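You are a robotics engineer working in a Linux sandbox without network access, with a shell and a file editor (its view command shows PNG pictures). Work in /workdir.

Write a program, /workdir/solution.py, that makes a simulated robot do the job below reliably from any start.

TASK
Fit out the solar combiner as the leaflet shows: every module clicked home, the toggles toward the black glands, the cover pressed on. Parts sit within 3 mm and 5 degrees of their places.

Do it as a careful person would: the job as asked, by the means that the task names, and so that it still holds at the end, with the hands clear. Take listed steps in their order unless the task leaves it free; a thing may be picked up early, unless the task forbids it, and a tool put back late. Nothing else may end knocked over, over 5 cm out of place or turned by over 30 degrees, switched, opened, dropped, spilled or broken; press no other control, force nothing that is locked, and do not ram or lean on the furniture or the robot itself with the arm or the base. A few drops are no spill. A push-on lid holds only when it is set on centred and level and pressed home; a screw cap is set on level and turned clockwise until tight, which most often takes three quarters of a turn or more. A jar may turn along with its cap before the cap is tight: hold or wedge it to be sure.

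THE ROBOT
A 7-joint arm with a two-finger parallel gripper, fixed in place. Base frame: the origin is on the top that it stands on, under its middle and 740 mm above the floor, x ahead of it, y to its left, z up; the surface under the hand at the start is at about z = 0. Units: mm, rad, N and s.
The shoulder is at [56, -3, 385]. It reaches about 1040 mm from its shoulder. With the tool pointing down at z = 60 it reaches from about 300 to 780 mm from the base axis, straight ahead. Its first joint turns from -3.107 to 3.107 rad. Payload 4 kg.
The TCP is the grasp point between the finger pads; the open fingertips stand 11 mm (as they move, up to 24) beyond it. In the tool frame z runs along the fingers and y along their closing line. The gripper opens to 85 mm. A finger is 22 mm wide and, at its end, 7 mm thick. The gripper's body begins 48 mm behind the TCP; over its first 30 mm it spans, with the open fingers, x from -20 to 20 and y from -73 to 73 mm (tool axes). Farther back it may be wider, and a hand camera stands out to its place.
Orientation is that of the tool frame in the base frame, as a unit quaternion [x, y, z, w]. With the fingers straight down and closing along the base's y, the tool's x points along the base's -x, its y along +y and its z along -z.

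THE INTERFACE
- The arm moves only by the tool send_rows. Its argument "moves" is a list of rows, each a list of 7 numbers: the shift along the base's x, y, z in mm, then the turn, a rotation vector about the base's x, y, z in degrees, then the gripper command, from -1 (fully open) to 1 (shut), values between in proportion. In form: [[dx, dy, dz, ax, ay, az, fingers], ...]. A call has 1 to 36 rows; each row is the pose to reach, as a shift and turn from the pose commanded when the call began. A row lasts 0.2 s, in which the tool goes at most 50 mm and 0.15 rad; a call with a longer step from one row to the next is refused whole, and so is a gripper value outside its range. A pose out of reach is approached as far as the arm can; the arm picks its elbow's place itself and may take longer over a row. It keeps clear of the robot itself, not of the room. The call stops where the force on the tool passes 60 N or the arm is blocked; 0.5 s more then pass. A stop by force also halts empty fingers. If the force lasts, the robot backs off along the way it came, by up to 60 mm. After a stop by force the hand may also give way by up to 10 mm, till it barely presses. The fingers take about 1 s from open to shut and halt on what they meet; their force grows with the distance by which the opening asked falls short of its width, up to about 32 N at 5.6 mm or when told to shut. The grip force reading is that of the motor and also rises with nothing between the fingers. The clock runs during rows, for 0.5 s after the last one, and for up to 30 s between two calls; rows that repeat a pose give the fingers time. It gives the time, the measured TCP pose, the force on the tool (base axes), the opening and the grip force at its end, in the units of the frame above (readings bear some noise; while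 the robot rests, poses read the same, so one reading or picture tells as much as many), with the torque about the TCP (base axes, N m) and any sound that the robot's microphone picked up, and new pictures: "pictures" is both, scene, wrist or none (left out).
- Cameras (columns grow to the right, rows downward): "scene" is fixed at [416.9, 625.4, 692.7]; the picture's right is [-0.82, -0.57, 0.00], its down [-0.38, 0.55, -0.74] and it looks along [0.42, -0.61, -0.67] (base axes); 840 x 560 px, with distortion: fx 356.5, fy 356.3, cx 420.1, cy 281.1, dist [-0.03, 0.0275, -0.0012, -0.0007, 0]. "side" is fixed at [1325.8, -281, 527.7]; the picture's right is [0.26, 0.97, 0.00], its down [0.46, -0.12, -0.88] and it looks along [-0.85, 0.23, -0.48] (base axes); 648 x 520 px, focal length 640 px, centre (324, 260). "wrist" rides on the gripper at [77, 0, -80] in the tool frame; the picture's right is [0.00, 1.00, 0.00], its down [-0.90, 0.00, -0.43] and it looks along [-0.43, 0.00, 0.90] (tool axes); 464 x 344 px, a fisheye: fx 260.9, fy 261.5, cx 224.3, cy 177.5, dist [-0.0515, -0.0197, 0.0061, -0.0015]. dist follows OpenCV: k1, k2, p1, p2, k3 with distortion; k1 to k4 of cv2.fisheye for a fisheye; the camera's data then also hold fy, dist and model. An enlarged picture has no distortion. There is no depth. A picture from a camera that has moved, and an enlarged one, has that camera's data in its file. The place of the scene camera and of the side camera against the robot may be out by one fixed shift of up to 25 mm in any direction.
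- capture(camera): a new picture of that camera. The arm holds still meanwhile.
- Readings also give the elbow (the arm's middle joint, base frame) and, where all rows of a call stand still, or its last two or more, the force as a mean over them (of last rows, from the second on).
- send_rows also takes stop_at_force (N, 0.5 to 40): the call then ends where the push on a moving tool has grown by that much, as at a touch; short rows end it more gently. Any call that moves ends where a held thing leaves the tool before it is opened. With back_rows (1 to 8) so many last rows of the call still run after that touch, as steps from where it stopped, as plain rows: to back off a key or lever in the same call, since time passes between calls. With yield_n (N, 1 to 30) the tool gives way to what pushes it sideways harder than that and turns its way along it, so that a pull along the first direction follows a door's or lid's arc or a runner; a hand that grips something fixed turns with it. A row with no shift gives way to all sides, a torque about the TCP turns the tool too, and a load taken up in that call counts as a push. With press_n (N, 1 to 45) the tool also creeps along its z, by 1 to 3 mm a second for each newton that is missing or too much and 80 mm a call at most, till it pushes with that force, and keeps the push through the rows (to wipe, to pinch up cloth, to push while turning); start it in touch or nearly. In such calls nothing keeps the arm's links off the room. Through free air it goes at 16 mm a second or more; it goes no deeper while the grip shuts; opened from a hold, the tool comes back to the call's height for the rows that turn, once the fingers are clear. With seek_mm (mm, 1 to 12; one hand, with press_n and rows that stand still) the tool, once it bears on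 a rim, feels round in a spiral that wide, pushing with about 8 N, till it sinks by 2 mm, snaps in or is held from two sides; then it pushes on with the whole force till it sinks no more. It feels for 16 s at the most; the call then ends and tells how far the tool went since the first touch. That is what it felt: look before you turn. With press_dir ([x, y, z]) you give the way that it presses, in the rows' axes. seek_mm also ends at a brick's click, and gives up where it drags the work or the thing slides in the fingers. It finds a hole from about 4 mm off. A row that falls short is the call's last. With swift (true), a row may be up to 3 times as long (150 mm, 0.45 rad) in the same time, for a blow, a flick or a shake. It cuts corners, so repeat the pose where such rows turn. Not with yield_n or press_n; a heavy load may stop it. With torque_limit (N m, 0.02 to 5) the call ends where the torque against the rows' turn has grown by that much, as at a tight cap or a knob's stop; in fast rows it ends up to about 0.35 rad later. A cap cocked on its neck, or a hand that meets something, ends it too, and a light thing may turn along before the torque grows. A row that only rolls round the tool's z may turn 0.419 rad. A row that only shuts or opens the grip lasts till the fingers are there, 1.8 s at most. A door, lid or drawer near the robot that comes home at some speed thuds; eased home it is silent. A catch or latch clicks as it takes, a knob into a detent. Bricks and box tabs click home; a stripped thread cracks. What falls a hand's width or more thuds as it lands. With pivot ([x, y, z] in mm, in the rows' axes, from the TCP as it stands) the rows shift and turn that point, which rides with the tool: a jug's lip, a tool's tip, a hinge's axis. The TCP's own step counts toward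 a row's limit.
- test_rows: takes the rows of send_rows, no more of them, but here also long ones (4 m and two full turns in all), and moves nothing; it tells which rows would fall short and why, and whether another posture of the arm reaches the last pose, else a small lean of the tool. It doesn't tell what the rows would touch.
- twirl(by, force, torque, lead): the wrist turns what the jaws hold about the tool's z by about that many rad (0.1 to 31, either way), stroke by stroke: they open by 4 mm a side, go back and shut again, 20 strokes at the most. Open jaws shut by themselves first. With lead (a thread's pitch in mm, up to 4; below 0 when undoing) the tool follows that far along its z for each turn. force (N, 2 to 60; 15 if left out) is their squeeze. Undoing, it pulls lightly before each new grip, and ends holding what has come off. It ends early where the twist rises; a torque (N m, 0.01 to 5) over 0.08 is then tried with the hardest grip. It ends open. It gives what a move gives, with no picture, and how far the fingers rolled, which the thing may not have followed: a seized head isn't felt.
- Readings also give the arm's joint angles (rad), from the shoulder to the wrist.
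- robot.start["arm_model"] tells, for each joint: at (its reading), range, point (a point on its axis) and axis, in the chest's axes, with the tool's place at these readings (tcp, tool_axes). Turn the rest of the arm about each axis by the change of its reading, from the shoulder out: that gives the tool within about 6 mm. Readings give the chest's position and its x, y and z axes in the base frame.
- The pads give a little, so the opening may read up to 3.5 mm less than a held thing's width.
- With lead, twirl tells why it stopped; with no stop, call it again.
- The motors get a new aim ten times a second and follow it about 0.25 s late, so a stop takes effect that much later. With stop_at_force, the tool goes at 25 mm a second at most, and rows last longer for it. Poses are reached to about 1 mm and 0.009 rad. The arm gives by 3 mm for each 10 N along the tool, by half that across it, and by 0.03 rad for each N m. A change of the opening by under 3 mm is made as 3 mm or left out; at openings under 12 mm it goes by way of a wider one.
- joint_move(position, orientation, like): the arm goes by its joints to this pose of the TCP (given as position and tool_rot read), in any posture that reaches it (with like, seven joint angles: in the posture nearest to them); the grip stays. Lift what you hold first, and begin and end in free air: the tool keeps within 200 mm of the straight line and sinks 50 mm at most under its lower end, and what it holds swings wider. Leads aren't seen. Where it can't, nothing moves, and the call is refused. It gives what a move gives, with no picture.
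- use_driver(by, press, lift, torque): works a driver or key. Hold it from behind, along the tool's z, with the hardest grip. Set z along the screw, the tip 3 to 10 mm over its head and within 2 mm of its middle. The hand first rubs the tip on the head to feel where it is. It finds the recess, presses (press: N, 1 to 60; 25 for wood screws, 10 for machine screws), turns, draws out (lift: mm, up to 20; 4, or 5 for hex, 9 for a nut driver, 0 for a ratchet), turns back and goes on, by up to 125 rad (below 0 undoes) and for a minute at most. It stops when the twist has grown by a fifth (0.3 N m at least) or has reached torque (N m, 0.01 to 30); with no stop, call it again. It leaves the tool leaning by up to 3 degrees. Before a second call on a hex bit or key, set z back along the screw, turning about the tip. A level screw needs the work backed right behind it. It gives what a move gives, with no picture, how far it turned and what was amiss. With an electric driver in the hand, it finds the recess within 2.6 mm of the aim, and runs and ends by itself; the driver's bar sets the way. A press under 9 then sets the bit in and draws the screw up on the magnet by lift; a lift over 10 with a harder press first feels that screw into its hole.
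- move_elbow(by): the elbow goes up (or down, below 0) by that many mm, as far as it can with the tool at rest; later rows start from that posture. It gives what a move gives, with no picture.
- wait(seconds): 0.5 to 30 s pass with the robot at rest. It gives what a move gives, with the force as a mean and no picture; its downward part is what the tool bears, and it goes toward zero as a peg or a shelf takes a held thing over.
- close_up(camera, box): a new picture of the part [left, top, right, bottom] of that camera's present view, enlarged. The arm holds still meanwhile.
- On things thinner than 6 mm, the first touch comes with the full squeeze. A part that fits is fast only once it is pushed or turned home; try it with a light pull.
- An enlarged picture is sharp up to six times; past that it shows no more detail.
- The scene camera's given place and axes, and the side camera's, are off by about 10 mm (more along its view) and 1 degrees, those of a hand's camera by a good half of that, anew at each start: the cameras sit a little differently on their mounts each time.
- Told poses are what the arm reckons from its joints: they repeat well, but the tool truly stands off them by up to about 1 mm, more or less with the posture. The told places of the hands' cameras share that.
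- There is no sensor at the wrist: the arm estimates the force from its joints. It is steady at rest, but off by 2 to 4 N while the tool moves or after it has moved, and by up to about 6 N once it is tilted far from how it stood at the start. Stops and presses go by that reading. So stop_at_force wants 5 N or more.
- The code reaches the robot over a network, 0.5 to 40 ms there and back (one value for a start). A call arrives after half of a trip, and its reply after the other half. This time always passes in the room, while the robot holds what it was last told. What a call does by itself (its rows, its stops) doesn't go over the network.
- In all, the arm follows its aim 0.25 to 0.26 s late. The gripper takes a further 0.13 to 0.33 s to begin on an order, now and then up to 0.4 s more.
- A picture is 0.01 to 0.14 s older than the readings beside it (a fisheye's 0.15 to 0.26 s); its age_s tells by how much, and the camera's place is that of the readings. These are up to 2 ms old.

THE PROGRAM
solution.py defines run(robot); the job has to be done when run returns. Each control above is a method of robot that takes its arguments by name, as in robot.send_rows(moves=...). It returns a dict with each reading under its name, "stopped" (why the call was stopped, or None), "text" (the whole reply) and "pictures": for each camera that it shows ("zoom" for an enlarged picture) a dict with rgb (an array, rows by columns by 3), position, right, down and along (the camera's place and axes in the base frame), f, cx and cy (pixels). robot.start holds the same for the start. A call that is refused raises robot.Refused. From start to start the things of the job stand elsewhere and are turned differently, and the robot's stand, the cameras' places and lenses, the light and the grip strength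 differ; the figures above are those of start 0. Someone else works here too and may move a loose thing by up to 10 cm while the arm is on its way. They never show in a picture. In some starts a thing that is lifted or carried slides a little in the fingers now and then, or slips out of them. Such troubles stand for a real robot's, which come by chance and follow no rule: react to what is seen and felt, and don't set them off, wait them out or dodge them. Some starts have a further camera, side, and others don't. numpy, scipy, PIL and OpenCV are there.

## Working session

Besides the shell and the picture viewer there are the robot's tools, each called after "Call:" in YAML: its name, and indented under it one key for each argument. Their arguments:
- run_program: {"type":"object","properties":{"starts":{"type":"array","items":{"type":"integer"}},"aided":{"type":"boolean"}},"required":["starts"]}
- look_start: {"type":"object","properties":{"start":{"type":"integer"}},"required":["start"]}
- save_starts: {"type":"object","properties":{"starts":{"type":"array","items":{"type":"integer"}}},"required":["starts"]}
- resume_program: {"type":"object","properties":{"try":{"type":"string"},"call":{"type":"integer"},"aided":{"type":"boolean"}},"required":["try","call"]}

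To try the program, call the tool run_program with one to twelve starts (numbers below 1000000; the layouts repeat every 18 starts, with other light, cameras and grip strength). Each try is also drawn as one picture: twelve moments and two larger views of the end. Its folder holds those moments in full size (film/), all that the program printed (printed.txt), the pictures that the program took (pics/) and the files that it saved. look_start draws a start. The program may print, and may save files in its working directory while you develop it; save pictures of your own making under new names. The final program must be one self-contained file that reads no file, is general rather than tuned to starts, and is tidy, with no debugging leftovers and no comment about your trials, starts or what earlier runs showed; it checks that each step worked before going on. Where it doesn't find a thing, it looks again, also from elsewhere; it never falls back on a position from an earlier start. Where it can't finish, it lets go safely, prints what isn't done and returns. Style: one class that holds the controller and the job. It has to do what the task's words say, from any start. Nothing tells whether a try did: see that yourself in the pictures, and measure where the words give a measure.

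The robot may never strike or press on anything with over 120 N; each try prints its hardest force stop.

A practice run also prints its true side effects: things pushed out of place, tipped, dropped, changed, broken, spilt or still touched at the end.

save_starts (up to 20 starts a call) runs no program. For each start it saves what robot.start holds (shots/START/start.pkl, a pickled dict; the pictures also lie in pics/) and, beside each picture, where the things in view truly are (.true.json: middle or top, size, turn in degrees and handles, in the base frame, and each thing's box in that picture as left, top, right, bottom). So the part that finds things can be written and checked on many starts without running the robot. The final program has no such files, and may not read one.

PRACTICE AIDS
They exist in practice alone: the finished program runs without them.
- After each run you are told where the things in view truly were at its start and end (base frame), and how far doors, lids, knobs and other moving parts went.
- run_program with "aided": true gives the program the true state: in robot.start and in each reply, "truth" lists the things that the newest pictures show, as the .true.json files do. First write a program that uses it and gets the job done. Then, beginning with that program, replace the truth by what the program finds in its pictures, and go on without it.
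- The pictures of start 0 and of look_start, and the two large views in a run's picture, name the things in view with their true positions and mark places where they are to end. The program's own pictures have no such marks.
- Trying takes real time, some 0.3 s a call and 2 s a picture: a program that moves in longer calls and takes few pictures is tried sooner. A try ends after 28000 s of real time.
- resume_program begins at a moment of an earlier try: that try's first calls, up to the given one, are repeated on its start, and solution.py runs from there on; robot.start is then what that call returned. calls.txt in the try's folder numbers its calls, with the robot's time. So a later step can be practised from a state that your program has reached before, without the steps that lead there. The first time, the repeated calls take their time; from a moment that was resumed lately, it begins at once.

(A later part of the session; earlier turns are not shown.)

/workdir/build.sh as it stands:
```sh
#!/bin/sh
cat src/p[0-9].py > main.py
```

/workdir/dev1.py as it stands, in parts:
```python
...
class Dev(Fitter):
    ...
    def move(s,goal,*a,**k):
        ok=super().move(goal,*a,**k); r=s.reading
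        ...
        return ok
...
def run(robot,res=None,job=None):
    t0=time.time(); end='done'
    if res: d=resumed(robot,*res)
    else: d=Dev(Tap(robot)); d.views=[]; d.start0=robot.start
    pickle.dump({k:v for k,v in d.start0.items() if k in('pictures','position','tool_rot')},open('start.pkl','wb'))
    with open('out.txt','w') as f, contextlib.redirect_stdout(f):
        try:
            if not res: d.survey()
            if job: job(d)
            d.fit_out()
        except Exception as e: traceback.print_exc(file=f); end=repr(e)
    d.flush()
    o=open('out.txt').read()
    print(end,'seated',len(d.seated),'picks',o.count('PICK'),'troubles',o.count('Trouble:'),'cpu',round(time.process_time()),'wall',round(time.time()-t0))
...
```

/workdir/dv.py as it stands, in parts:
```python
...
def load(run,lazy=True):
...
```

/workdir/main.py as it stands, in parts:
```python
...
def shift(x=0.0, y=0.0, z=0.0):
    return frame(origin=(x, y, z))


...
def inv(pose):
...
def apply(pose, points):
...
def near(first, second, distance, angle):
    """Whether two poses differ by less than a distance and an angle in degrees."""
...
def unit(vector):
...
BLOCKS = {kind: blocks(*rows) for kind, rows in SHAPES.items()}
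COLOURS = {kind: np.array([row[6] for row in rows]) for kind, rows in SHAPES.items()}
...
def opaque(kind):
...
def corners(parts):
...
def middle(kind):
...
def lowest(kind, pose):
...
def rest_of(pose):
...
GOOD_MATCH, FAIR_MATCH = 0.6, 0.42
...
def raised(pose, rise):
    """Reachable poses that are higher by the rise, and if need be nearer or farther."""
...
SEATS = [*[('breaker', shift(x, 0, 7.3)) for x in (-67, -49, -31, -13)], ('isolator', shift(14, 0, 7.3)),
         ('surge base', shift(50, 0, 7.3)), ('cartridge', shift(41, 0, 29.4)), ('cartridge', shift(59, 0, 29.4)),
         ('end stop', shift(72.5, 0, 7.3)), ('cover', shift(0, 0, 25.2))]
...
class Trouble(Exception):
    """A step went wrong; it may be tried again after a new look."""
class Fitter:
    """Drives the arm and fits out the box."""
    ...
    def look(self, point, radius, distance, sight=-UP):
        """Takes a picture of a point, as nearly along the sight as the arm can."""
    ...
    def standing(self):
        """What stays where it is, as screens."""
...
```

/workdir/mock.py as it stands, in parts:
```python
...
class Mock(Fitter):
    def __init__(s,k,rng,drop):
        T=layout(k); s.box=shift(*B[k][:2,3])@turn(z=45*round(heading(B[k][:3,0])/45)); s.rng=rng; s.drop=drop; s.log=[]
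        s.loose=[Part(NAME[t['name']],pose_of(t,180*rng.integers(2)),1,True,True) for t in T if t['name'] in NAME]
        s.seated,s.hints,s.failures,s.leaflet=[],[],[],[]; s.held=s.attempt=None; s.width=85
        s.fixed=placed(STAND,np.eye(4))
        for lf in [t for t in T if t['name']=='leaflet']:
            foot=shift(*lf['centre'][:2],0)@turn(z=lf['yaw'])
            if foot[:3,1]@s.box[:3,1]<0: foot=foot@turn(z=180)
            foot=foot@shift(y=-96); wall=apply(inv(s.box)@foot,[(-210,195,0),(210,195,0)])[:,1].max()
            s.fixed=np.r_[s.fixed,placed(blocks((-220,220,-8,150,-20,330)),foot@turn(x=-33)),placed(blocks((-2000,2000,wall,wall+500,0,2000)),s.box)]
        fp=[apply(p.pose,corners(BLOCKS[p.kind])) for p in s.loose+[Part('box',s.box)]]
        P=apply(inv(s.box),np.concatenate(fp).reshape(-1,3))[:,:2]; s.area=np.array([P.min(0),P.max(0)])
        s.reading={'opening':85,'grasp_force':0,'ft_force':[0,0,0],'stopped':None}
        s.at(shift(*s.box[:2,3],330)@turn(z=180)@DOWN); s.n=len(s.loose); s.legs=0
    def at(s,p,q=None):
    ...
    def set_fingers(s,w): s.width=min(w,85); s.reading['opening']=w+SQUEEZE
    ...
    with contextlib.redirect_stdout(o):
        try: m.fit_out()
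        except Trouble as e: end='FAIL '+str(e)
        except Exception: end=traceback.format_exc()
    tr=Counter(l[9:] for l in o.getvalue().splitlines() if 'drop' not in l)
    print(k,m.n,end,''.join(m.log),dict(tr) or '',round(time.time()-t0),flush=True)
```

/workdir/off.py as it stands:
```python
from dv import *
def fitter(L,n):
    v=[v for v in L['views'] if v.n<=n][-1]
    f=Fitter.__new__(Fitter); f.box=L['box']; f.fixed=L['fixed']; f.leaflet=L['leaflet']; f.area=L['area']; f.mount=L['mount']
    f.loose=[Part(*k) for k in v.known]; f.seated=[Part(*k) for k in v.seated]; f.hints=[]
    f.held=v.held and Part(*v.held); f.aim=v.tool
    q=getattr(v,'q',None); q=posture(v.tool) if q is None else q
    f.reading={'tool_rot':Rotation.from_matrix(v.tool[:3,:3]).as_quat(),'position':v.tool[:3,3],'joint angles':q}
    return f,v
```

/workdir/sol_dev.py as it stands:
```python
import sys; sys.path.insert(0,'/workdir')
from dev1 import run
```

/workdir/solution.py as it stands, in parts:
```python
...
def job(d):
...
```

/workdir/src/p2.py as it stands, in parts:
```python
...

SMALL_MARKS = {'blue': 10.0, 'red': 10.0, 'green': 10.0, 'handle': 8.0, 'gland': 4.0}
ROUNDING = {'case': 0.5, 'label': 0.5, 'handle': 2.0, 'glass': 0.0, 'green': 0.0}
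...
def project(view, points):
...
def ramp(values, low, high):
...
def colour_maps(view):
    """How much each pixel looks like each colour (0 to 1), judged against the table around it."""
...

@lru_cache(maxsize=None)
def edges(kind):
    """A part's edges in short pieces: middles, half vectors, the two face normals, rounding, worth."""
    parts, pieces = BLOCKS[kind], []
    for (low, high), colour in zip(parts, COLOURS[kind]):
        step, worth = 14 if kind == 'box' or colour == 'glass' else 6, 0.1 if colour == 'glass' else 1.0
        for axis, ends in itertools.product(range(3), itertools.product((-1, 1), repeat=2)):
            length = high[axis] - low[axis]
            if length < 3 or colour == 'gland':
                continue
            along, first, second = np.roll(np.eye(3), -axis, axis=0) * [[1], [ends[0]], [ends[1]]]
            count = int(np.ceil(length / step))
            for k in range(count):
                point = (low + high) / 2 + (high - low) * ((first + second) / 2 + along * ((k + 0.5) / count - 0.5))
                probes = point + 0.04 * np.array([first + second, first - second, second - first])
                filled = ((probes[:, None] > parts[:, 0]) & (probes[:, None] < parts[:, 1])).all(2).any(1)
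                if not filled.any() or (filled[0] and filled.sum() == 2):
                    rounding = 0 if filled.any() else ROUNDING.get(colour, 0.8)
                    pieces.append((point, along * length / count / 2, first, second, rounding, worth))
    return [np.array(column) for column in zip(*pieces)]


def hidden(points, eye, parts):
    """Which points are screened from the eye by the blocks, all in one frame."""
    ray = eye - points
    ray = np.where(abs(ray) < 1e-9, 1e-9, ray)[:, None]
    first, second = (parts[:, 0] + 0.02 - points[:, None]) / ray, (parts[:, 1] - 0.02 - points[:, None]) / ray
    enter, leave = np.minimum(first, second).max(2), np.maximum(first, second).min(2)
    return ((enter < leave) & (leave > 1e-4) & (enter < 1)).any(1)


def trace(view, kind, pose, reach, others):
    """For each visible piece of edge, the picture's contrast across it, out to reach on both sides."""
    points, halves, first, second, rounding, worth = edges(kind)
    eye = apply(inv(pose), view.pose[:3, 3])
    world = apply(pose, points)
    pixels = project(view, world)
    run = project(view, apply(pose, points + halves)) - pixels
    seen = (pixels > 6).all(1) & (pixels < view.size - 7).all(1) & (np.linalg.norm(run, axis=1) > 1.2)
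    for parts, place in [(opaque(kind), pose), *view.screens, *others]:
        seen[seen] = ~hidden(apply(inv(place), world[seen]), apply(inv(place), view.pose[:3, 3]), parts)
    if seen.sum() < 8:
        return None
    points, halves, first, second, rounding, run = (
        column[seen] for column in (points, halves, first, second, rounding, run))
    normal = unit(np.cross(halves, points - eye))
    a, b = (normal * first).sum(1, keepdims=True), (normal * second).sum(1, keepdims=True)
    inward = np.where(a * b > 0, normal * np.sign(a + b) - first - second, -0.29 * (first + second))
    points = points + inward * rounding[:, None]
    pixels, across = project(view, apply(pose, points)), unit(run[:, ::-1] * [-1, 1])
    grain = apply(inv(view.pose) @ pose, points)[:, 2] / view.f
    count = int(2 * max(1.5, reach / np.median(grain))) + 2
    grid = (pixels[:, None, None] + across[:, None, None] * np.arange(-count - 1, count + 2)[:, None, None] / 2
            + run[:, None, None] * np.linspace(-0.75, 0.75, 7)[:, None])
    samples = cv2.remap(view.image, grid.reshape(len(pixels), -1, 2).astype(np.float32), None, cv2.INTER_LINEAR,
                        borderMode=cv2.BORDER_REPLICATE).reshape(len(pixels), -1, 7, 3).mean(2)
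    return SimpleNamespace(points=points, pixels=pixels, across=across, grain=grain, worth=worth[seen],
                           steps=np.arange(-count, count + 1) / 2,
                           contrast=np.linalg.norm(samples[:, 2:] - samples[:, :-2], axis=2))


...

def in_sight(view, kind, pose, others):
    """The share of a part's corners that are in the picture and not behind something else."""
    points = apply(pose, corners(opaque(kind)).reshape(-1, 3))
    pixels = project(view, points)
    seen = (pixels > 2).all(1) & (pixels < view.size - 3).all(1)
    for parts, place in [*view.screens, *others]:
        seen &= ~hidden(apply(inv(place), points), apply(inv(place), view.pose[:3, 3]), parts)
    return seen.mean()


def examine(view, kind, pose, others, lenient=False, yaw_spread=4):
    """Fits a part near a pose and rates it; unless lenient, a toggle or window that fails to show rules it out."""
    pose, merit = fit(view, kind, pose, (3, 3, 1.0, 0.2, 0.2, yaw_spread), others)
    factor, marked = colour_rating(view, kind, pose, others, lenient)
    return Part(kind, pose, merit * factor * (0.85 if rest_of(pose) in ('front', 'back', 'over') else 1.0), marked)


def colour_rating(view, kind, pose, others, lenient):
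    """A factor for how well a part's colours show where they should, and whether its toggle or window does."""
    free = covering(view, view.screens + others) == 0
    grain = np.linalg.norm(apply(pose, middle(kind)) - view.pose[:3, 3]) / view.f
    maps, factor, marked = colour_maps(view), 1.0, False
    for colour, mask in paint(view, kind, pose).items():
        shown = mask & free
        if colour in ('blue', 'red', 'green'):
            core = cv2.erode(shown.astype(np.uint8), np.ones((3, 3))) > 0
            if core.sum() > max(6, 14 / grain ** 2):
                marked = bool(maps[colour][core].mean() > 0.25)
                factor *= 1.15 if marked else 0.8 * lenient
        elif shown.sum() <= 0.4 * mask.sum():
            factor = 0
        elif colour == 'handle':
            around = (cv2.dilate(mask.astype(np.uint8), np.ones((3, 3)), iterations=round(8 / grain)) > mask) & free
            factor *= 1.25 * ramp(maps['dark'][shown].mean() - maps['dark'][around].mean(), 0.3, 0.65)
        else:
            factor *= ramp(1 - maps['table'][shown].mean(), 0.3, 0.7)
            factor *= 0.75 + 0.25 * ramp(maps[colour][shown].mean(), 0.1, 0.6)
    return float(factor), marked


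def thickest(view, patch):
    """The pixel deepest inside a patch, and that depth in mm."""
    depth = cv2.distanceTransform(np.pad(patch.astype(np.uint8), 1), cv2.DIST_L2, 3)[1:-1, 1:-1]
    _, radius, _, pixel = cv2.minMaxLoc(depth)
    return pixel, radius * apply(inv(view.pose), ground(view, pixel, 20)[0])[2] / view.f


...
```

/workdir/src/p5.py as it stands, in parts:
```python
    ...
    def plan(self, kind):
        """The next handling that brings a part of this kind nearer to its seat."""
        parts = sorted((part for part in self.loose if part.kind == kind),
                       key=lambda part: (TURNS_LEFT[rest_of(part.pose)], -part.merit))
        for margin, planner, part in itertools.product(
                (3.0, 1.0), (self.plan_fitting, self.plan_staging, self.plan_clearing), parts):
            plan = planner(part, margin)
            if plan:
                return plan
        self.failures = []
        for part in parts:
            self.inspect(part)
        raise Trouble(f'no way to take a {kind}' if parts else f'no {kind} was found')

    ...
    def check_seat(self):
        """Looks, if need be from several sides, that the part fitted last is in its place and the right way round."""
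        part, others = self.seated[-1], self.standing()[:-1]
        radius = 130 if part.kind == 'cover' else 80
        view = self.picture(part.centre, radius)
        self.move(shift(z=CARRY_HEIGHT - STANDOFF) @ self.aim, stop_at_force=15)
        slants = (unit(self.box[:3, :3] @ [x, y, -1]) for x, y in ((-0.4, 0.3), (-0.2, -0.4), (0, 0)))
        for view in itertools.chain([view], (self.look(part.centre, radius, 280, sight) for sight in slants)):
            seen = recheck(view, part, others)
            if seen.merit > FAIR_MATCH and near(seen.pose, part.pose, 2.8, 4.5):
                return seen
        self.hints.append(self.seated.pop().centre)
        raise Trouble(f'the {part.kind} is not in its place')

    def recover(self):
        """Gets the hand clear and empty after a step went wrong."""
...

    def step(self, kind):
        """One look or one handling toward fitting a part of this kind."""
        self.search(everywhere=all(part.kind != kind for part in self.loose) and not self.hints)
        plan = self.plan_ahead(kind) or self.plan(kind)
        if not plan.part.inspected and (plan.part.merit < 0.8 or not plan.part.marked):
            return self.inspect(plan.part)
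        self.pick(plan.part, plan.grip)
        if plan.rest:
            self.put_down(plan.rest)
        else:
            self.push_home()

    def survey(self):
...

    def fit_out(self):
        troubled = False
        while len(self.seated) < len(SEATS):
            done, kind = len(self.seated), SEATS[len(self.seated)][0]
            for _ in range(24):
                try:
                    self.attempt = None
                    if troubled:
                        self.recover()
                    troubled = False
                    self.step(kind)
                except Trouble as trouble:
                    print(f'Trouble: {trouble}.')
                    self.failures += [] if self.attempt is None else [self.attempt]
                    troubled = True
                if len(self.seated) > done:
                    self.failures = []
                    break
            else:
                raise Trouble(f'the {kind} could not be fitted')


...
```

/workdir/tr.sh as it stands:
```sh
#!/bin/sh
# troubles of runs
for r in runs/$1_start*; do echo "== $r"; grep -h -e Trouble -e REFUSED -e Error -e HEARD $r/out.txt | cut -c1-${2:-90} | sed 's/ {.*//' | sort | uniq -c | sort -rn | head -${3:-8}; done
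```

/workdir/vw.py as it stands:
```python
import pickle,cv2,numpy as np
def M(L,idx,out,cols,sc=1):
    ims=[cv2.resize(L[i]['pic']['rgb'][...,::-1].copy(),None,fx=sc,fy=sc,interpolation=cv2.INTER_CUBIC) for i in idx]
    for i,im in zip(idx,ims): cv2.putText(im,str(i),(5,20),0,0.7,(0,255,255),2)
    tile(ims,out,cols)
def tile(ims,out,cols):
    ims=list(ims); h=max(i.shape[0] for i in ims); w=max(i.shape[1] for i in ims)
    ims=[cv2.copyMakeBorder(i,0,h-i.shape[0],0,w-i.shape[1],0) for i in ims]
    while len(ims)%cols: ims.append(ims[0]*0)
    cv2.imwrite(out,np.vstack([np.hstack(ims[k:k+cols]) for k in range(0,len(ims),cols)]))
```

```bash
cd /workdir && cp main.py old_main.py && python3 - <<'E'
s=open('src/p2.py').read()
a=s.index('def colour_rating('); b=s.index('def thickest(')
s=s[:a]+'''@lru_cache(maxsize=None)
def skin(kind):
    """Points spread over a part's faces, clear of their edges: places, normals times area, and colours."""
    found = []
    for (low, high), colour in zip(BLOCKS[kind], COLOURS[kind]):
        counts = np.ceil((high - low) / (2.5 if colour in MARKS else 7))
        ticks = [np.linspace(a + 1.3, b - 1.3, int(n)) for a, b, n in zip(low, high, counts)]
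        for axis, side in itertools.product(range(3), (-1, 1)):
            face = [[(low, high)[side > 0][k]] if k == axis else ticks[k] for k in range(3)]
            areas = np.delete((high - low) / counts, axis)
            if areas.min() > 1:
                found += [(point, side * np.eye(3)[axis] * areas.prod(), colour) for point in itertools.product(*face)]
    return [np.array(column) for column in zip(*found)]


def colour_rating(view, kind, pose, others, lenient):
    """A factor for how well a part's colours show where they should, and whether its toggle or window does."""
    points, normals, colours = skin(kind)
    area = (normals * unit(apply(inv(pose), view.pose[:3, 3]) - points)).sum(1)
    shown = area > 0.22 * np.linalg.norm(normals, axis=1)
    shown[shown] = unscreened(view, apply(pose, points[shown]), [(opaque(kind), pose), *others])
    column, row = np.rint(project(view, apply(pose, points))).astype(int).T

    def share(name, where):
        return np.average(colour_maps(view)[name][row[where], column[where]], weights=area[where])

    grain = np.linalg.norm(apply(pose, middle(kind)) - view.pose[:3, 3]) / view.f
    factor, marked = 1.0, False
    for colour in set(colours) - {'glass'}:
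        own = shown & (colours == colour)
        if colour in MARKS:
            if area[own].sum() > 22 * max(1, grain ** 2):
                marked = bool(share(colour, own) > 0.25)
                factor *= 1.15 if marked else 0.8 * lenient
        elif area[own].sum() < 120:
            factor = 0
        elif colour == 'handle':
            around = shown & ~own & (abs(points - (0, 0, 63)) < (38, 20, 1)).all(1)
            factor *= around.any() and 1.25 * ramp(share('dark', own) - share('dark', around), 0.3, 0.65)
        else:
            factor *= ramp(1 - share('table', own), 0.3, 0.7) * (0.75 + 0.25 * ramp(share(colour, own), 0.1, 0.6))
    return float(factor), marked


'''+s[b:]
a=s.index('def in_sight('); b=s.index('def examine(')
s=s[:a]+'''def in_sight(view, kind, pose, others):
    """The share of a part's corners that are in the picture and not behind something else."""
    return unscreened(view, apply(pose, corners(opaque(kind)).reshape(-1, 3)), others).mean()


'''+s[b:]
s=s.replace('''def trace(view''','''def unscreened(view, points, others, border=2):
    """Which points are in the picture and not behind its screens or the other things."""
    pixels = project(view, points)
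    seen = (pixels > border).all(1) & (pixels < view.size - 1 - border).all(1)
    for parts, place in [*view.screens, *others]:
        seen[seen] = ~hidden(apply(inv(place), points[seen]), apply(inv(place), view.pose[:3, 3]), parts)
    return seen


def trace(view''')
a=s.index("    seen = (pixels > 6).all(1)"); b=s.index("    if seen.sum() < 8:")
s=s[:a]+"    seen = unscreened(view, world, [(opaque(kind), pose), *others], border=6) & (np.linalg.norm(run, axis=1) > 1.2)\n"+s[b:]
s=s.replace("SMALL_MARKS = {","MARKS = ('blue', 'red', 'green')\nSMALL_MARKS = {")
open('src/p2.py','w').write(s)
E
./build.sh; python3 t19.py; cat > t20.py <<'E'
from off import *
import old_main as O
rows=[]; tt=[0,0]
for r in ('026_start1','026_start2','026_start10','026_start15','027_start36','027_start47'):
    L=load(r)
    for v in L['views']:
        if v.held or len(getattr(v,'items',[]))==0 or v.n<36: continue
        f,_=fitter(L,v.n); v.image=v.image
        for k,(kind,pose) in enumerate(v.items):
            others=f.standing()+[(opaque(a),b) for j,(a,b) in enumerate(v.items) if j!=k]
            if in_sight(v,kind,pose,others)<.85 or pose[2,3]>5 and rest_of(pose)=='upright': continue
            t=time.time(); a=O.colour_rating(v,kind,pose,others,False); t1=time.time(); b=colour_rating(v,kind,pose,others,False); tt[0]+=t1-t; tt[1]+=time.time()-t1
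            rows.append((r,v.n,kind,rest_of(pose),round(a[0],2),a[1],round(b[0],2),b[1]))
        del v.image; v.maps=None
print(len(rows),tt)
for r in rows:
    if abs(r[4]-r[6])>.2: print(r)
print(Counter((r[2],r[5],r[7]) for r in rows))
E
python3 t20.py
```

```text
026_start1 bre 0.98 0.3 (g0.24) | bre 1.00 0.4 (g0.32) | bre 0.99 0.5 (g0.29) | bre 0.99 0.4 (g0.28) | iso 1.05 0.3 (g0.37) | sur 0.79 0.4 (g0.18) | car 1.02 0.8 (g0.39) | car 1.10 0.5 (g0.00) | end 0.90 0.7 (g0.00) | cov 0.70 1.0
026_start2 bre 0.95 0.2 (g0.28) | bre 0.95 0.2 (g0.30) | bre 1.00 0.3 (g0.32) | bre 0.96 0.3 (g0.29) | iso 1.01 0.2 (g0.21) | sur 0.82 0.4 (g0.25) | car 0.95 2.0 (g0.35) | car 0.74 1.7 (g0.32) | end 0.00 0.0 (g0.00) | cov 0.60 0.4
026_start10 bre 0.99 0.5 (g0.30) | bre 1.00 0.3 (g0.27) | bre 1.01 0.4 (g0.24) | bre 1.04 0.6 (g0.39) | iso 1.00 0.5 (g0.34) | sur 0.82 0.5 (g0.30) | car 0.98 0.6 (g0.40) | car 1.07 0.5 (g0.27) | end 0.76 0.2 (g0.00) | cov 0.88 0.4
026_start15 bre 0.95 0.6 (g0.28) | bre 0.98 0.4 (g0.25) | bre 0.99 0.4 (g0.30) | bre 0.87 0.8 (g0.26) | iso 1.02 0.2 (g0.30) | sur 0.69 0.9 (g0.26) | car 1.02 2.0 (g0.28)
027_start36 bre 0.88 0.7 (g0.18) | bre 0.84 0.5 (g0.24) | bre 0.80 0.6 (g0.23) | bre 0.93 0.4 (g0.17) | iso 1.06 0.4 (g0.23) | sur 0.68 0.7 (g0.16) | car 1.02 0.2 (g0.32) | car 1.05 1.3 (g0.24) | end 0.88 0.3 (g0.00) | cov 0.50 0.9
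027_start47 bre 0.93 0.3 (g0.37) | bre 0.96 0.2 (g0.31) | bre 1.04 0.2 (g0.35) | bre 1.06 0.5 (g0.27) | iso 1.07 0.3 (g0.39) | sur 0.72 0.4 (g0.23) | car 1.12 0.3 (g0.30) | car 1.09 1.2 (g0.34) | end 0.73 0.8 (g0.00) | cov 0.78 0.9
599 [4.48270845413208, 1.6014535427093506]
Counter({('breaker', True, True): 162, ('cartridge', False, False): 110, ('surge base', False, False): 95, ('end stop', False, False): 92, ('isolator', True, True): 52, ('cartridge', True, True): 52, ('cover', False, False): 26, ('isolator', False, False): 5, ('isolator', False, True): 3, ('cartridge', True, False): 2})
```

```bash
cd /workdir && python3 - <<'E'
s=open('src/p5.py').read()
s=s.replace("if seen.merit > FAIR_MATCH and near(seen.pose, part.pose, 2.8, 4.5):","if seen.merit > 0.48 and near(seen.pose, part.pose, 2.8, 4.5):")
a=s.index("    def fit_out(self):")
s=s[:a]+'''    def persist(self, action, is_done, tries):
        """Repeats an action till its work is done, getting the hand clear and empty after each trouble."""
        troubled = False
        for _ in range(tries):
            try:
                self.attempt = None
                if troubled:
                    self.recover()
                troubled = False
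                action()
            except (Trouble, self.robot.Refused) as trouble:
                print(f'Trouble: {trouble}.')
                self.failures += [] if self.attempt is None else [self.attempt]
                troubled = True
            if is_done() and not troubled:
                self.failures = []
                return True
        return False

    def let_go(self):
        """Lowers a part that found no place till it rests on something, opens the fingers and raises the hand."""
        if self.held:
            self.move(shift(z=-lowest(self.held.kind, self.tool @ self.held.pose)) @ self.aim, stop_at_force=6)
            self.set_fingers(self.grip.width + 12)
            self.held = None
        for higher in itertools.islice(raised(self.aim, max(250 - self.aim[2, 3], 0)), 1):
            self.move(higher, stop_at_force=20)

    def fit_out(self):
        """Does the whole job, as far as it can, and tells what is left."""
        if self.area is not None or self.persist(self.survey, lambda: self.area is not None, 3):
            for count in range(len(self.seated), len(SEATS)):
                if not self.persist(self.step, lambda: len(self.seated) > count, 24):
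                    self.persist(self.recover, lambda: self.held is None, 3)
                    break
        self.let_go()
        left = [kind for kind, _ in SEATS[len(self.seated):]]
        print(f"Not fitted: {', '.join(left)}." if left else 'All parts have clicked home and the cover is on.')


def run(robot):
    Fitter(robot).fit_out()
'''
s=s.replace('''    def step(self, kind):
        """One look or one handling toward fitting a part of this kind."""
''','''    def step(self):
        """One look or one handling toward fitting the next part."""
        kind = SEATS[len(self.seated)][0]
''')
s=s.replace("raise Trouble(f'no way to take a {kind}' if parts else f'no {kind} was found')","raise Trouble(f'no way to take the {kind}' if parts else f'the {kind} was not found')")
open('src/p5.py','w').write(s)
s=open('dev1.py').read()
s=s.replace("            if not res: d.survey()\n            if job: job(d)","            if job and not res: d.survey()\n            if job: job(d)")
open('dev1.py','w').write(s)
s=open('mock.py').read()
s=s.replace("s.n=len(s.loose); s.legs=0","s.n=len(s.loose); s.legs=0; s.robot=SimpleNamespace(Refused=KeyboardInterrupt)")
s=s.replace("        try: m.fit_out()\n        except Trouble as e: end='FAIL '+str(e)","        try: m.fit_out(); end='ok' if len(m.seated)==10 else 'FAIL'")
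s=s.replace("if 'drop' not in l)","if 'drop' not in l and 'Trouble' in l)")
open('mock.py','w').write(s)
E
./build.sh; cp sol_dev.py solution.py; python3 -m cProfile -s tottime mock.py 1 0.15 0 3 6 2>&1 | head -24
```

```text
0 10 ok B B B BuB IlIuI SlSuS ClCuC CuC ElEuE V   2
3 10 ok B~bB B B BbB~rBuB~uB~uB IuI S~lSlS~fSuS C~uC ClCuC ElEuE V   2
6 10 ok B~fB~fB~uB B BuB BuB IuI SSuS CuC CuC VuElEuE~uE V  {'no free way for the arm.': 1} 3
         9900171 function calls (9875430 primitive calls) in 8.299 seconds

   Ordered by: internal time

   ncalls  tottime  percall  cumtime  percall filename:lineno(function)
    36484    1.079    0.000    3.288    0.000 main.py:177(clearance)
    73689    0.609    0.000    0.849    0.000 _index_tricks_impl.py:344(__getitem__)
    17043    0.597    0.000    1.194    0.000 main.py:229(posture)
    24621    0.451    0.000    1.083    0.000 numeric.py:1556(cross)
   257595    0.439    0.000    0.439    0.000 {method 'reduce' of 'numpy.ufunc' objects}
   144768    0.377    0.000    0.763    0.000 _linalg.py:2623(norm)
   717042    0.303    0.000    0.303    0.000 {built-in method numpy.array}
    36484    0.282    0.000    0.282    0.000 {built-in method numpy._core._multiarray_umath.c_einsum}
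   147726    0.219    0.000    0.343    0.000 numeric.py:1420(normalize_axis_tuple)
    51636    0.216    0.000    1.646    0.000 main.py:171(placed)
    16028    0.188    0.000    0.604    0.000 main.py:219(links)
    71613    0.182    0.000    0.199    0.000 main.py:58(apply)
   104213    0.175    0.000    0.267    0.000 main.py:39(about_z)
    51636    0.173    0.000    0.266    0.000 _stride_tricks_impl.py:340(_broadcast_to)
    73863    0.155    0.000    0.564    0.000 numeric.py:1482(moveaxis)
    86558    0.143    0.000    0.221    0.000 main.py:44(about_y)
```

Call:
run_program:
  starts: [39,42,50,51,41,43]
  aided: true

```text
start 39: the program ran to its end; ended at 1122 s after 667 calls; force stops 0; side effects: none; picture: runs/030_start39/film.png
truly, at the start (base frame, mm): string breaker middle [369.0, 50.0, 36.0], turned 49.0 degrees; string breaker middle [464.0, -43.0, 36.0], turned 27.0 degrees; string breaker middle [390.0, -99.0, 36.0], turned 31.0 degrees; string breaker middle [371.0, -150.0, 36.0], turned 54.0 degrees; main isolator middle [589.0, -23.0, 18.0], turned 149.0 degrees; surge base middle [260.0, 100.0, 18.0], turned 122.0 degrees; surge cartridge middle [325.0, 186.0, 9.0], turned -21.0 degrees; surge cartridge middle [774.0, 130.0, 9.0], turned -173.0 degrees; end stop middle [676.0, 264.0, 5.0], turned 147.0 degrees; clear cover middle [619.0, 386.0, 39.0], turned 56.0 degrees
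truly, at the end (base frame, mm): string breaker middle [448.0, 102.0, 43.0], turned 45.0 degrees; string breaker middle [436.0, 89.0, 43.0], turned 45.0 degrees; string breaker middle [423.0, 76.0, 43.0], turned 45.0 degrees; string breaker middle [461.0, 115.0, 43.0], turned 45.0 degrees; main isolator middle [480.0, 134.0, 43.0], turned 45.0 degrees; surge base middle [506.0, 159.0, 30.0], turned -135.0 degrees; surge cartridge middle [499.0, 153.0, 51.0], turned 45.0 degrees; surge cartridge middle [511.0, 165.0, 51.0], turned 45.0 degrees; end stop middle [522.0, 175.0, 24.0], turned 45.0 degrees; clear cover middle [470.0, 124.0, 65.0], turned 45.0 degrees; leaflet middle [286.0, 381.0, 133.0], turned 46.0 degrees
done seated 10 picks 18 troubles 0 cpu 46 wall 459

start 42: the program ran to its end; ended at 1306 s after 773 calls; force stops 0; side effects: none; picture: runs/030_start42/film.png
truly, at the start (base frame, mm): string breaker middle [321.0, 310.0, 36.0], turned 110.0 degrees; string breaker middle [196.0, 301.0, 36.0], turned 107.0 degrees; string breaker middle [263.0, 246.0, 36.0], turned 75.0 degrees; string breaker middle [246.0, 185.0, 36.0], turned 93.0 degrees; main isolator middle [-1.0, 471.0, 18.0], turned -71.0 degrees; surge base middle [103.0, 353.0, 18.0], turned -160.0 degrees; surge cartridge middle [362.0, 587.0, 9.0], turned -41.0 degrees; surge cartridge middle [363.0, 435.0, 9.0], turned 167.0 degrees; end stop middle [244.0, 780.0, 5.0], turned -15.0 degrees; clear cover middle [80.0, 744.0, 39.0], turned 56.0 degrees; leaflet middle [-198.0, 471.0, 133.0], turned 90.0 degrees
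truly, at the end (base frame, mm): string breaker middle [195.0, 439.0, 43.0], turned 90.0 degrees; string breaker middle [195.0, 421.0, 43.0], turned 90.0 degrees; string breaker middle [195.0, 403.0, 43.0], turned 90.0 degrees; string breaker middle [195.0, 457.0, 43.0], turned 90.0 degrees; main isolator middle [195.0, 484.0, 43.0], turned 90.0 degrees; surge base middle [195.0, 520.0, 30.0], turned 90.0 degrees; surge cartridge middle [195.0, 511.0, 51.0], turned -90.0 degrees; surge cartridge middle [195.0, 528.0, 51.0], turned -90.0 degrees; end stop middle [195.0, 543.0, 24.0], turned -90.0 degrees; clear cover middle [195.0, 470.0, 65.0], turned 90.0 degrees; leaflet middle [-198.0, 471.0, 133.0], turned 90.0 degrees
done seated 10 picks 23 troubles 5 cpu 112 wall 585

start 50: the program ran to its end; ended at 1240 s after 705 calls; force stops 0; side effects: none; picture: runs/030_start50/film.png
truly, at the start (base frame, mm): string breaker middle [601.0, 485.0, 36.0], turned 176.0 degrees; string breaker middle [631.0, 269.0, 36.0], turned 146.0 degrees; string breaker middle [737.0, 390.0, 36.0], turned -169.0 degrees; string breaker middle [806.0, 416.0, 36.0], turned 143.0 degrees; main isolator middle [429.0, 525.0, 18.0], turned 56.0 degrees; surge base middle [774.0, 224.0, 18.0], turned -53.0 degrees; surge cartridge middle [358.0, 167.0, 9.0], turned 42.0 degrees; surge cartridge middle [244.0, 553.0, 9.0], turned 147.0 degrees; end stop middle [536.0, 538.0, 5.0], turned 59.0 degrees; clear cover middle [196.0, 343.0, 39.0], turned 3.0 degrees
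truly, at the end (base frame, mm): string breaker middle [547.0, 345.0, 43.0], turned 180.0 degrees; string breaker middle [529.0, 345.0, 43.0], turned 180.0 degrees; string breaker middle [493.0, 345.0, 43.0], turned 180.0 degrees; string breaker middle [511.0, 345.0, 43.0], turned 180.0 degrees; main isolator middle [466.0, 345.0, 43.0], turned -180.0 degrees; surge base middle [430.0, 345.0, 30.0], turned 0.0 degrees; surge cartridge middle [439.0, 345.0, 51.0], turned 180.0 degrees; surge cartridge middle [421.0, 345.0, 51.0], turned 0.0 degrees; end stop middle [407.0, 345.0, 24.0], turned -180.0 degrees; clear cover middle [480.0, 345.0, 65.0], turned 0.0 degrees; leaflet middle [489.0, -25.0, 133.0], turned -179.0 degrees
done seated 10 picks 21 troubles 1 cpu 103 wall 553

start 51: the program ran to its end; ended at 1055 s after 597 calls; force stops 0; side effects: none; picture: runs/030_start51/film.png
truly, at the start (base frame, mm): string breaker middle [461.0, 430.0, 36.0], turned -172.0 degrees; string breaker middle [543.0, 379.0, 36.0], turned -166.0 degrees; string breaker middle [506.0, 505.0, 36.0], turned -127.0 degrees; string breaker middle [590.0, 416.0, 36.0], turned -140.0 degrees; main isolator middle [618.0, 604.0, 18.0], turned -119.0 degrees; surge base middle [713.0, 320.0, 18.0], turned 76.0 degrees; surge cartridge middle [545.0, 117.0, 9.0], turned 170.0 degrees; surge cartridge middle [255.0, 264.0, 9.0], turned -54.0 degrees; end stop middle [313.0, 162.0, 5.0], turned 160.0 degrees; clear cover middle [322.0, -25.0, 39.0], turned -140.0 degrees; leaflet middle [727.0, 89.0, 133.0], turned -135.0 degrees
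truly, at the end (base frame, mm): string breaker middle [496.0, 277.0, 43.0], turned -135.0 degrees; string breaker middle [458.0, 239.0, 43.0], turned -135.0 degrees; string breaker middle [471.0, 252.0, 43.0], turned -135.0 degrees; string breaker middle [484.0, 265.0, 43.0], turned -135.0 degrees; main isolator middle [439.0, 220.0, 43.0], turned -135.0 degrees; surge base middle [414.0, 195.0, 30.0], turned 45.0 degrees; surge cartridge middle [407.0, 188.0, 51.0], turned -135.0 degrees; surge cartridge middle [420.0, 201.0, 51.0], turned -135.0 degrees; end stop middle [397.0, 178.0, 24.0], turned -135.0 degrees; clear cover middle [449.0, 230.0, 65.0], turned -135.0 degrees; leaflet middle [727.0, 89.0, 133.0], turned -135.0 degrees
done seated 10 picks 16 troubles 0 cpu 83 wall 473

start 41: the program ran to its end; ended at 1324 s after 803 calls; force stops 0; side effects: none; picture: runs/030_start41/film.png
truly, at the start (base frame, mm): string breaker middle [640.0, -126.0, 36.0], turned 145.0 degrees; string breaker middle [638.0, -325.0, 36.0], turned 132.0 degrees; string breaker middle [695.0, -345.0, 36.0], turned 151.0 degrees; string breaker middle [713.0, -403.0, 36.0], turned 137.0 degrees; main isolator middle [527.0, -452.0, 18.0], turned -73.0 degrees; surge base middle [770.0, -506.0, 18.0], turned -96.0 degrees; surge cartridge middle [311.0, 80.0, 9.0], turned 11.0 degrees; surge cartridge middle [384.0, 3.0, 9.0], turned 40.0 degrees; end stop middle [554.0, 14.0, 5.0], turned -100.0 degrees; clear cover middle [257.0, -127.0, 39.0], turned 110.0 degrees
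truly, at the end (base frame, mm): string breaker middle [525.0, -249.0, 43.0], turned 135.0 degrees; string breaker middle [512.0, -236.0, 43.0], turned 135.0 degrees; string breaker middle [499.0, -223.0, 43.0], turned 135.0 degrees; string breaker middle [487.0, -211.0, 43.0], turned 135.0 degrees; main isolator middle [467.0, -192.0, 43.0], turned 135.0 degrees; surge base middle [442.0, -166.0, 30.0], turned 135.0 degrees; surge cartridge middle [436.0, -160.0, 51.0], turned 135.0 degrees; surge cartridge middle [448.0, -173.0, 51.0], turned 135.0 degrees; end stop middle [426.0, -150.0, 24.0], turned -45.0 degrees; clear cover middle [477.0, -201.0, 65.0], turned 135.0 degrees; leaflet middle [297.0, -537.0, 133.0], turned 142.0 degrees
done seated 10 picks 23 troubles 3 cpu 51 wall 543

start 43: the program ran to its end; ended at 1152 s after 676 calls; force stops 0; side effects: none; picture: runs/030_start43/film.png
truly, at the start (base frame, mm): string breaker middle [720.0, -26.0, 36.0], turned 145.0 degrees; string breaker middle [740.0, -103.0, 36.0], turned 162.0 degrees; string breaker middle [860.0, -171.0, 36.0], turned 98.0 degrees; string breaker middle [908.0, -251.0, 36.0], turned 103.0 degrees; main isolator middle [720.0, -300.0, 18.0], turned 33.0 degrees; surge base middle [655.0, -415.0, 18.0], turned -86.0 degrees; surge cartridge middle [434.0, 148.0, 9.0], turned -24.0 degrees; surge cartridge middle [520.0, 214.0, 9.0], turned 31.0 degrees; end stop middle [642.0, 122.0, 5.0], turned 137.0 degrees; clear cover middle [347.0, 63.0, 39.0], turned 132.0 degrees
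truly, at the end (base frame, mm): string breaker middle [631.0, -143.0, 43.0], turned 135.0 degrees; string breaker middle [618.0, -130.0, 43.0], turned 135.0 degrees; string breaker middle [605.0, -117.0, 43.0], turned 135.0 degrees; string breaker middle [593.0, -105.0, 43.0], turned 135.0 degrees; main isolator middle [573.0, -85.0, 43.0], turned 135.0 degrees; surge base middle [548.0, -60.0, 30.0], turned 135.0 degrees; surge cartridge middle [555.0, -66.0, 51.0], turned 135.0 degrees; surge cartridge middle [542.0, -54.0, 51.0], turned -45.0 degrees; end stop middle [532.0, -44.0, 24.0], turned 135.0 degrees; clear cover middle [583.0, -95.0, 65.0], turned 135.0 degrees; leaflet middle [316.0, -271.0, 133.0], turned 150.0 degrees
done seated 10 picks 19 troubles 0 cpu 55 wall 482
```

```bash
cd /workdir && ./tr.sh 030 | grep -v REFUSED; cat > solution.py <<'E'
import sys; sys.path.insert(0,'/workdir')
from main import *
def run(robot):
    f=Fitter(robot); f.survey()
    foot=f.leaflet[0][1]; n=foot[:3,1]
    for k,(x,z) in enumerate(((-105,240),(105,240),(-105,90),(105,90))):
        v=f.look(apply(foot,[x,0,z]),105,330,n); cv2.imwrite(f'leaf{k}.png',robot.close_up(camera='wrist',box=[130,10,330,210])['pictures']['zoom']['rgb'][...,::-1]); cv2.imwrite(f'leafv{k}.png',v.image[...,::-1])
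E
```

```text
== runs/030_start39
== runs/030_start41
      1 Trouble: the hand did not get through (stopped in row 2: the held thing left the tool; the
      1 Trouble: the hand did not get through (None).
      1 Trouble: no way to take the cartridge.
== runs/030_start42
      2 Trouble: the hand did not get through (stopped in row 2: the held thing left the tool; the
      2 Trouble: the cover has moved in the fingers.
      1 Trouble: the hand did not get through (stopped in row 3: the held thing left the tool; the
== runs/030_start43
== runs/030_start50
      1 Trouble: the isolator is not where it was.
== runs/030_start51
```

Call:
run_program:
  starts: [47]
  aided: true

```text
start 47: the program ran to its end; ended at 107 s after 69 calls; force stops 0; side effects: none; picture: runs/031_start47/film.png
truly, at the start (base frame, mm): string breaker middle [640.0, 45.0, 36.0], turned 158.0 degrees; string breaker middle [697.0, 11.0, 36.0], turned 174.0 degrees; string breaker middle [774.0, -119.0, 36.0], turned 179.0 degrees; string breaker middle [835.0, -23.0, 36.0], turned -168.0 degrees; main isolator middle [693.0, -233.0, 18.0], turned -18.0 degrees; surge base middle [671.0, -122.0, 18.0], turned 123.0 degrees; surge cartridge middle [187.0, -202.0, 9.0], turned 127.0 degrees; surge cartridge middle [255.0, 22.0, 9.0], turned -81.0 degrees; end stop middle [273.0, -96.0, 5.0], turned 22.0 degrees; clear cover middle [341.0, -220.0, 39.0], turned 5.0 degrees
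truly, at the end (base frame, mm): string breaker middle [640.0, 45.0, 36.0], turned 158.0 degrees; string breaker middle [697.0, 11.0, 36.0], turned 174.0 degrees; string breaker middle [774.0, -119.0, 36.0], turned 179.0 degrees; string breaker middle [835.0, -23.0, 36.0], turned -168.0 degrees; main isolator middle [693.0, -233.0, 18.0], turned -18.0 degrees; surge base middle [671.0, -122.0, 18.0], turned 123.0 degrees; surge cartridge middle [187.0, -202.0, 9.0], turned 127.0 degrees; surge cartridge middle [255.0, 22.0, 9.0], turned -81.0 degrees; end stop middle [273.0, -96.0, 5.0], turned 22.0 degrees; clear cover middle [341.0, -220.0, 39.0], turned 5.0 degrees; leaflet middle [492.0, -411.0, 133.0], turned -179.0 degrees
[ WARN:0@42.816] global loadsave.cpp:1063 imwrite_ Unsupported depth image for selected encoder is fallbacked to CV_8U.
```

```bash
cd /workdir && cp sol_dev.py solution.py; python3 -c "
import cv2,numpy as np
from vw import tile
from dv import *
ims=[cv2.imread(f'runs/031_start47/leafv{k}.png') for k in range(4)]
L=load('030_start50')
ims+=[v.rgb[...,::-1] for v in L['views'] if len(v.seated)==9][:1]+[v.rgb[...,::-1] for v in L['views'] if len(v.seated)==8][:1]
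tile([cv2.resize(np.ascontiguousarray(i),(620,620),interpolation=cv2.INTER_CUBIC) for i in ims],'v/a.png',3)"
```

```text
(no output)
```

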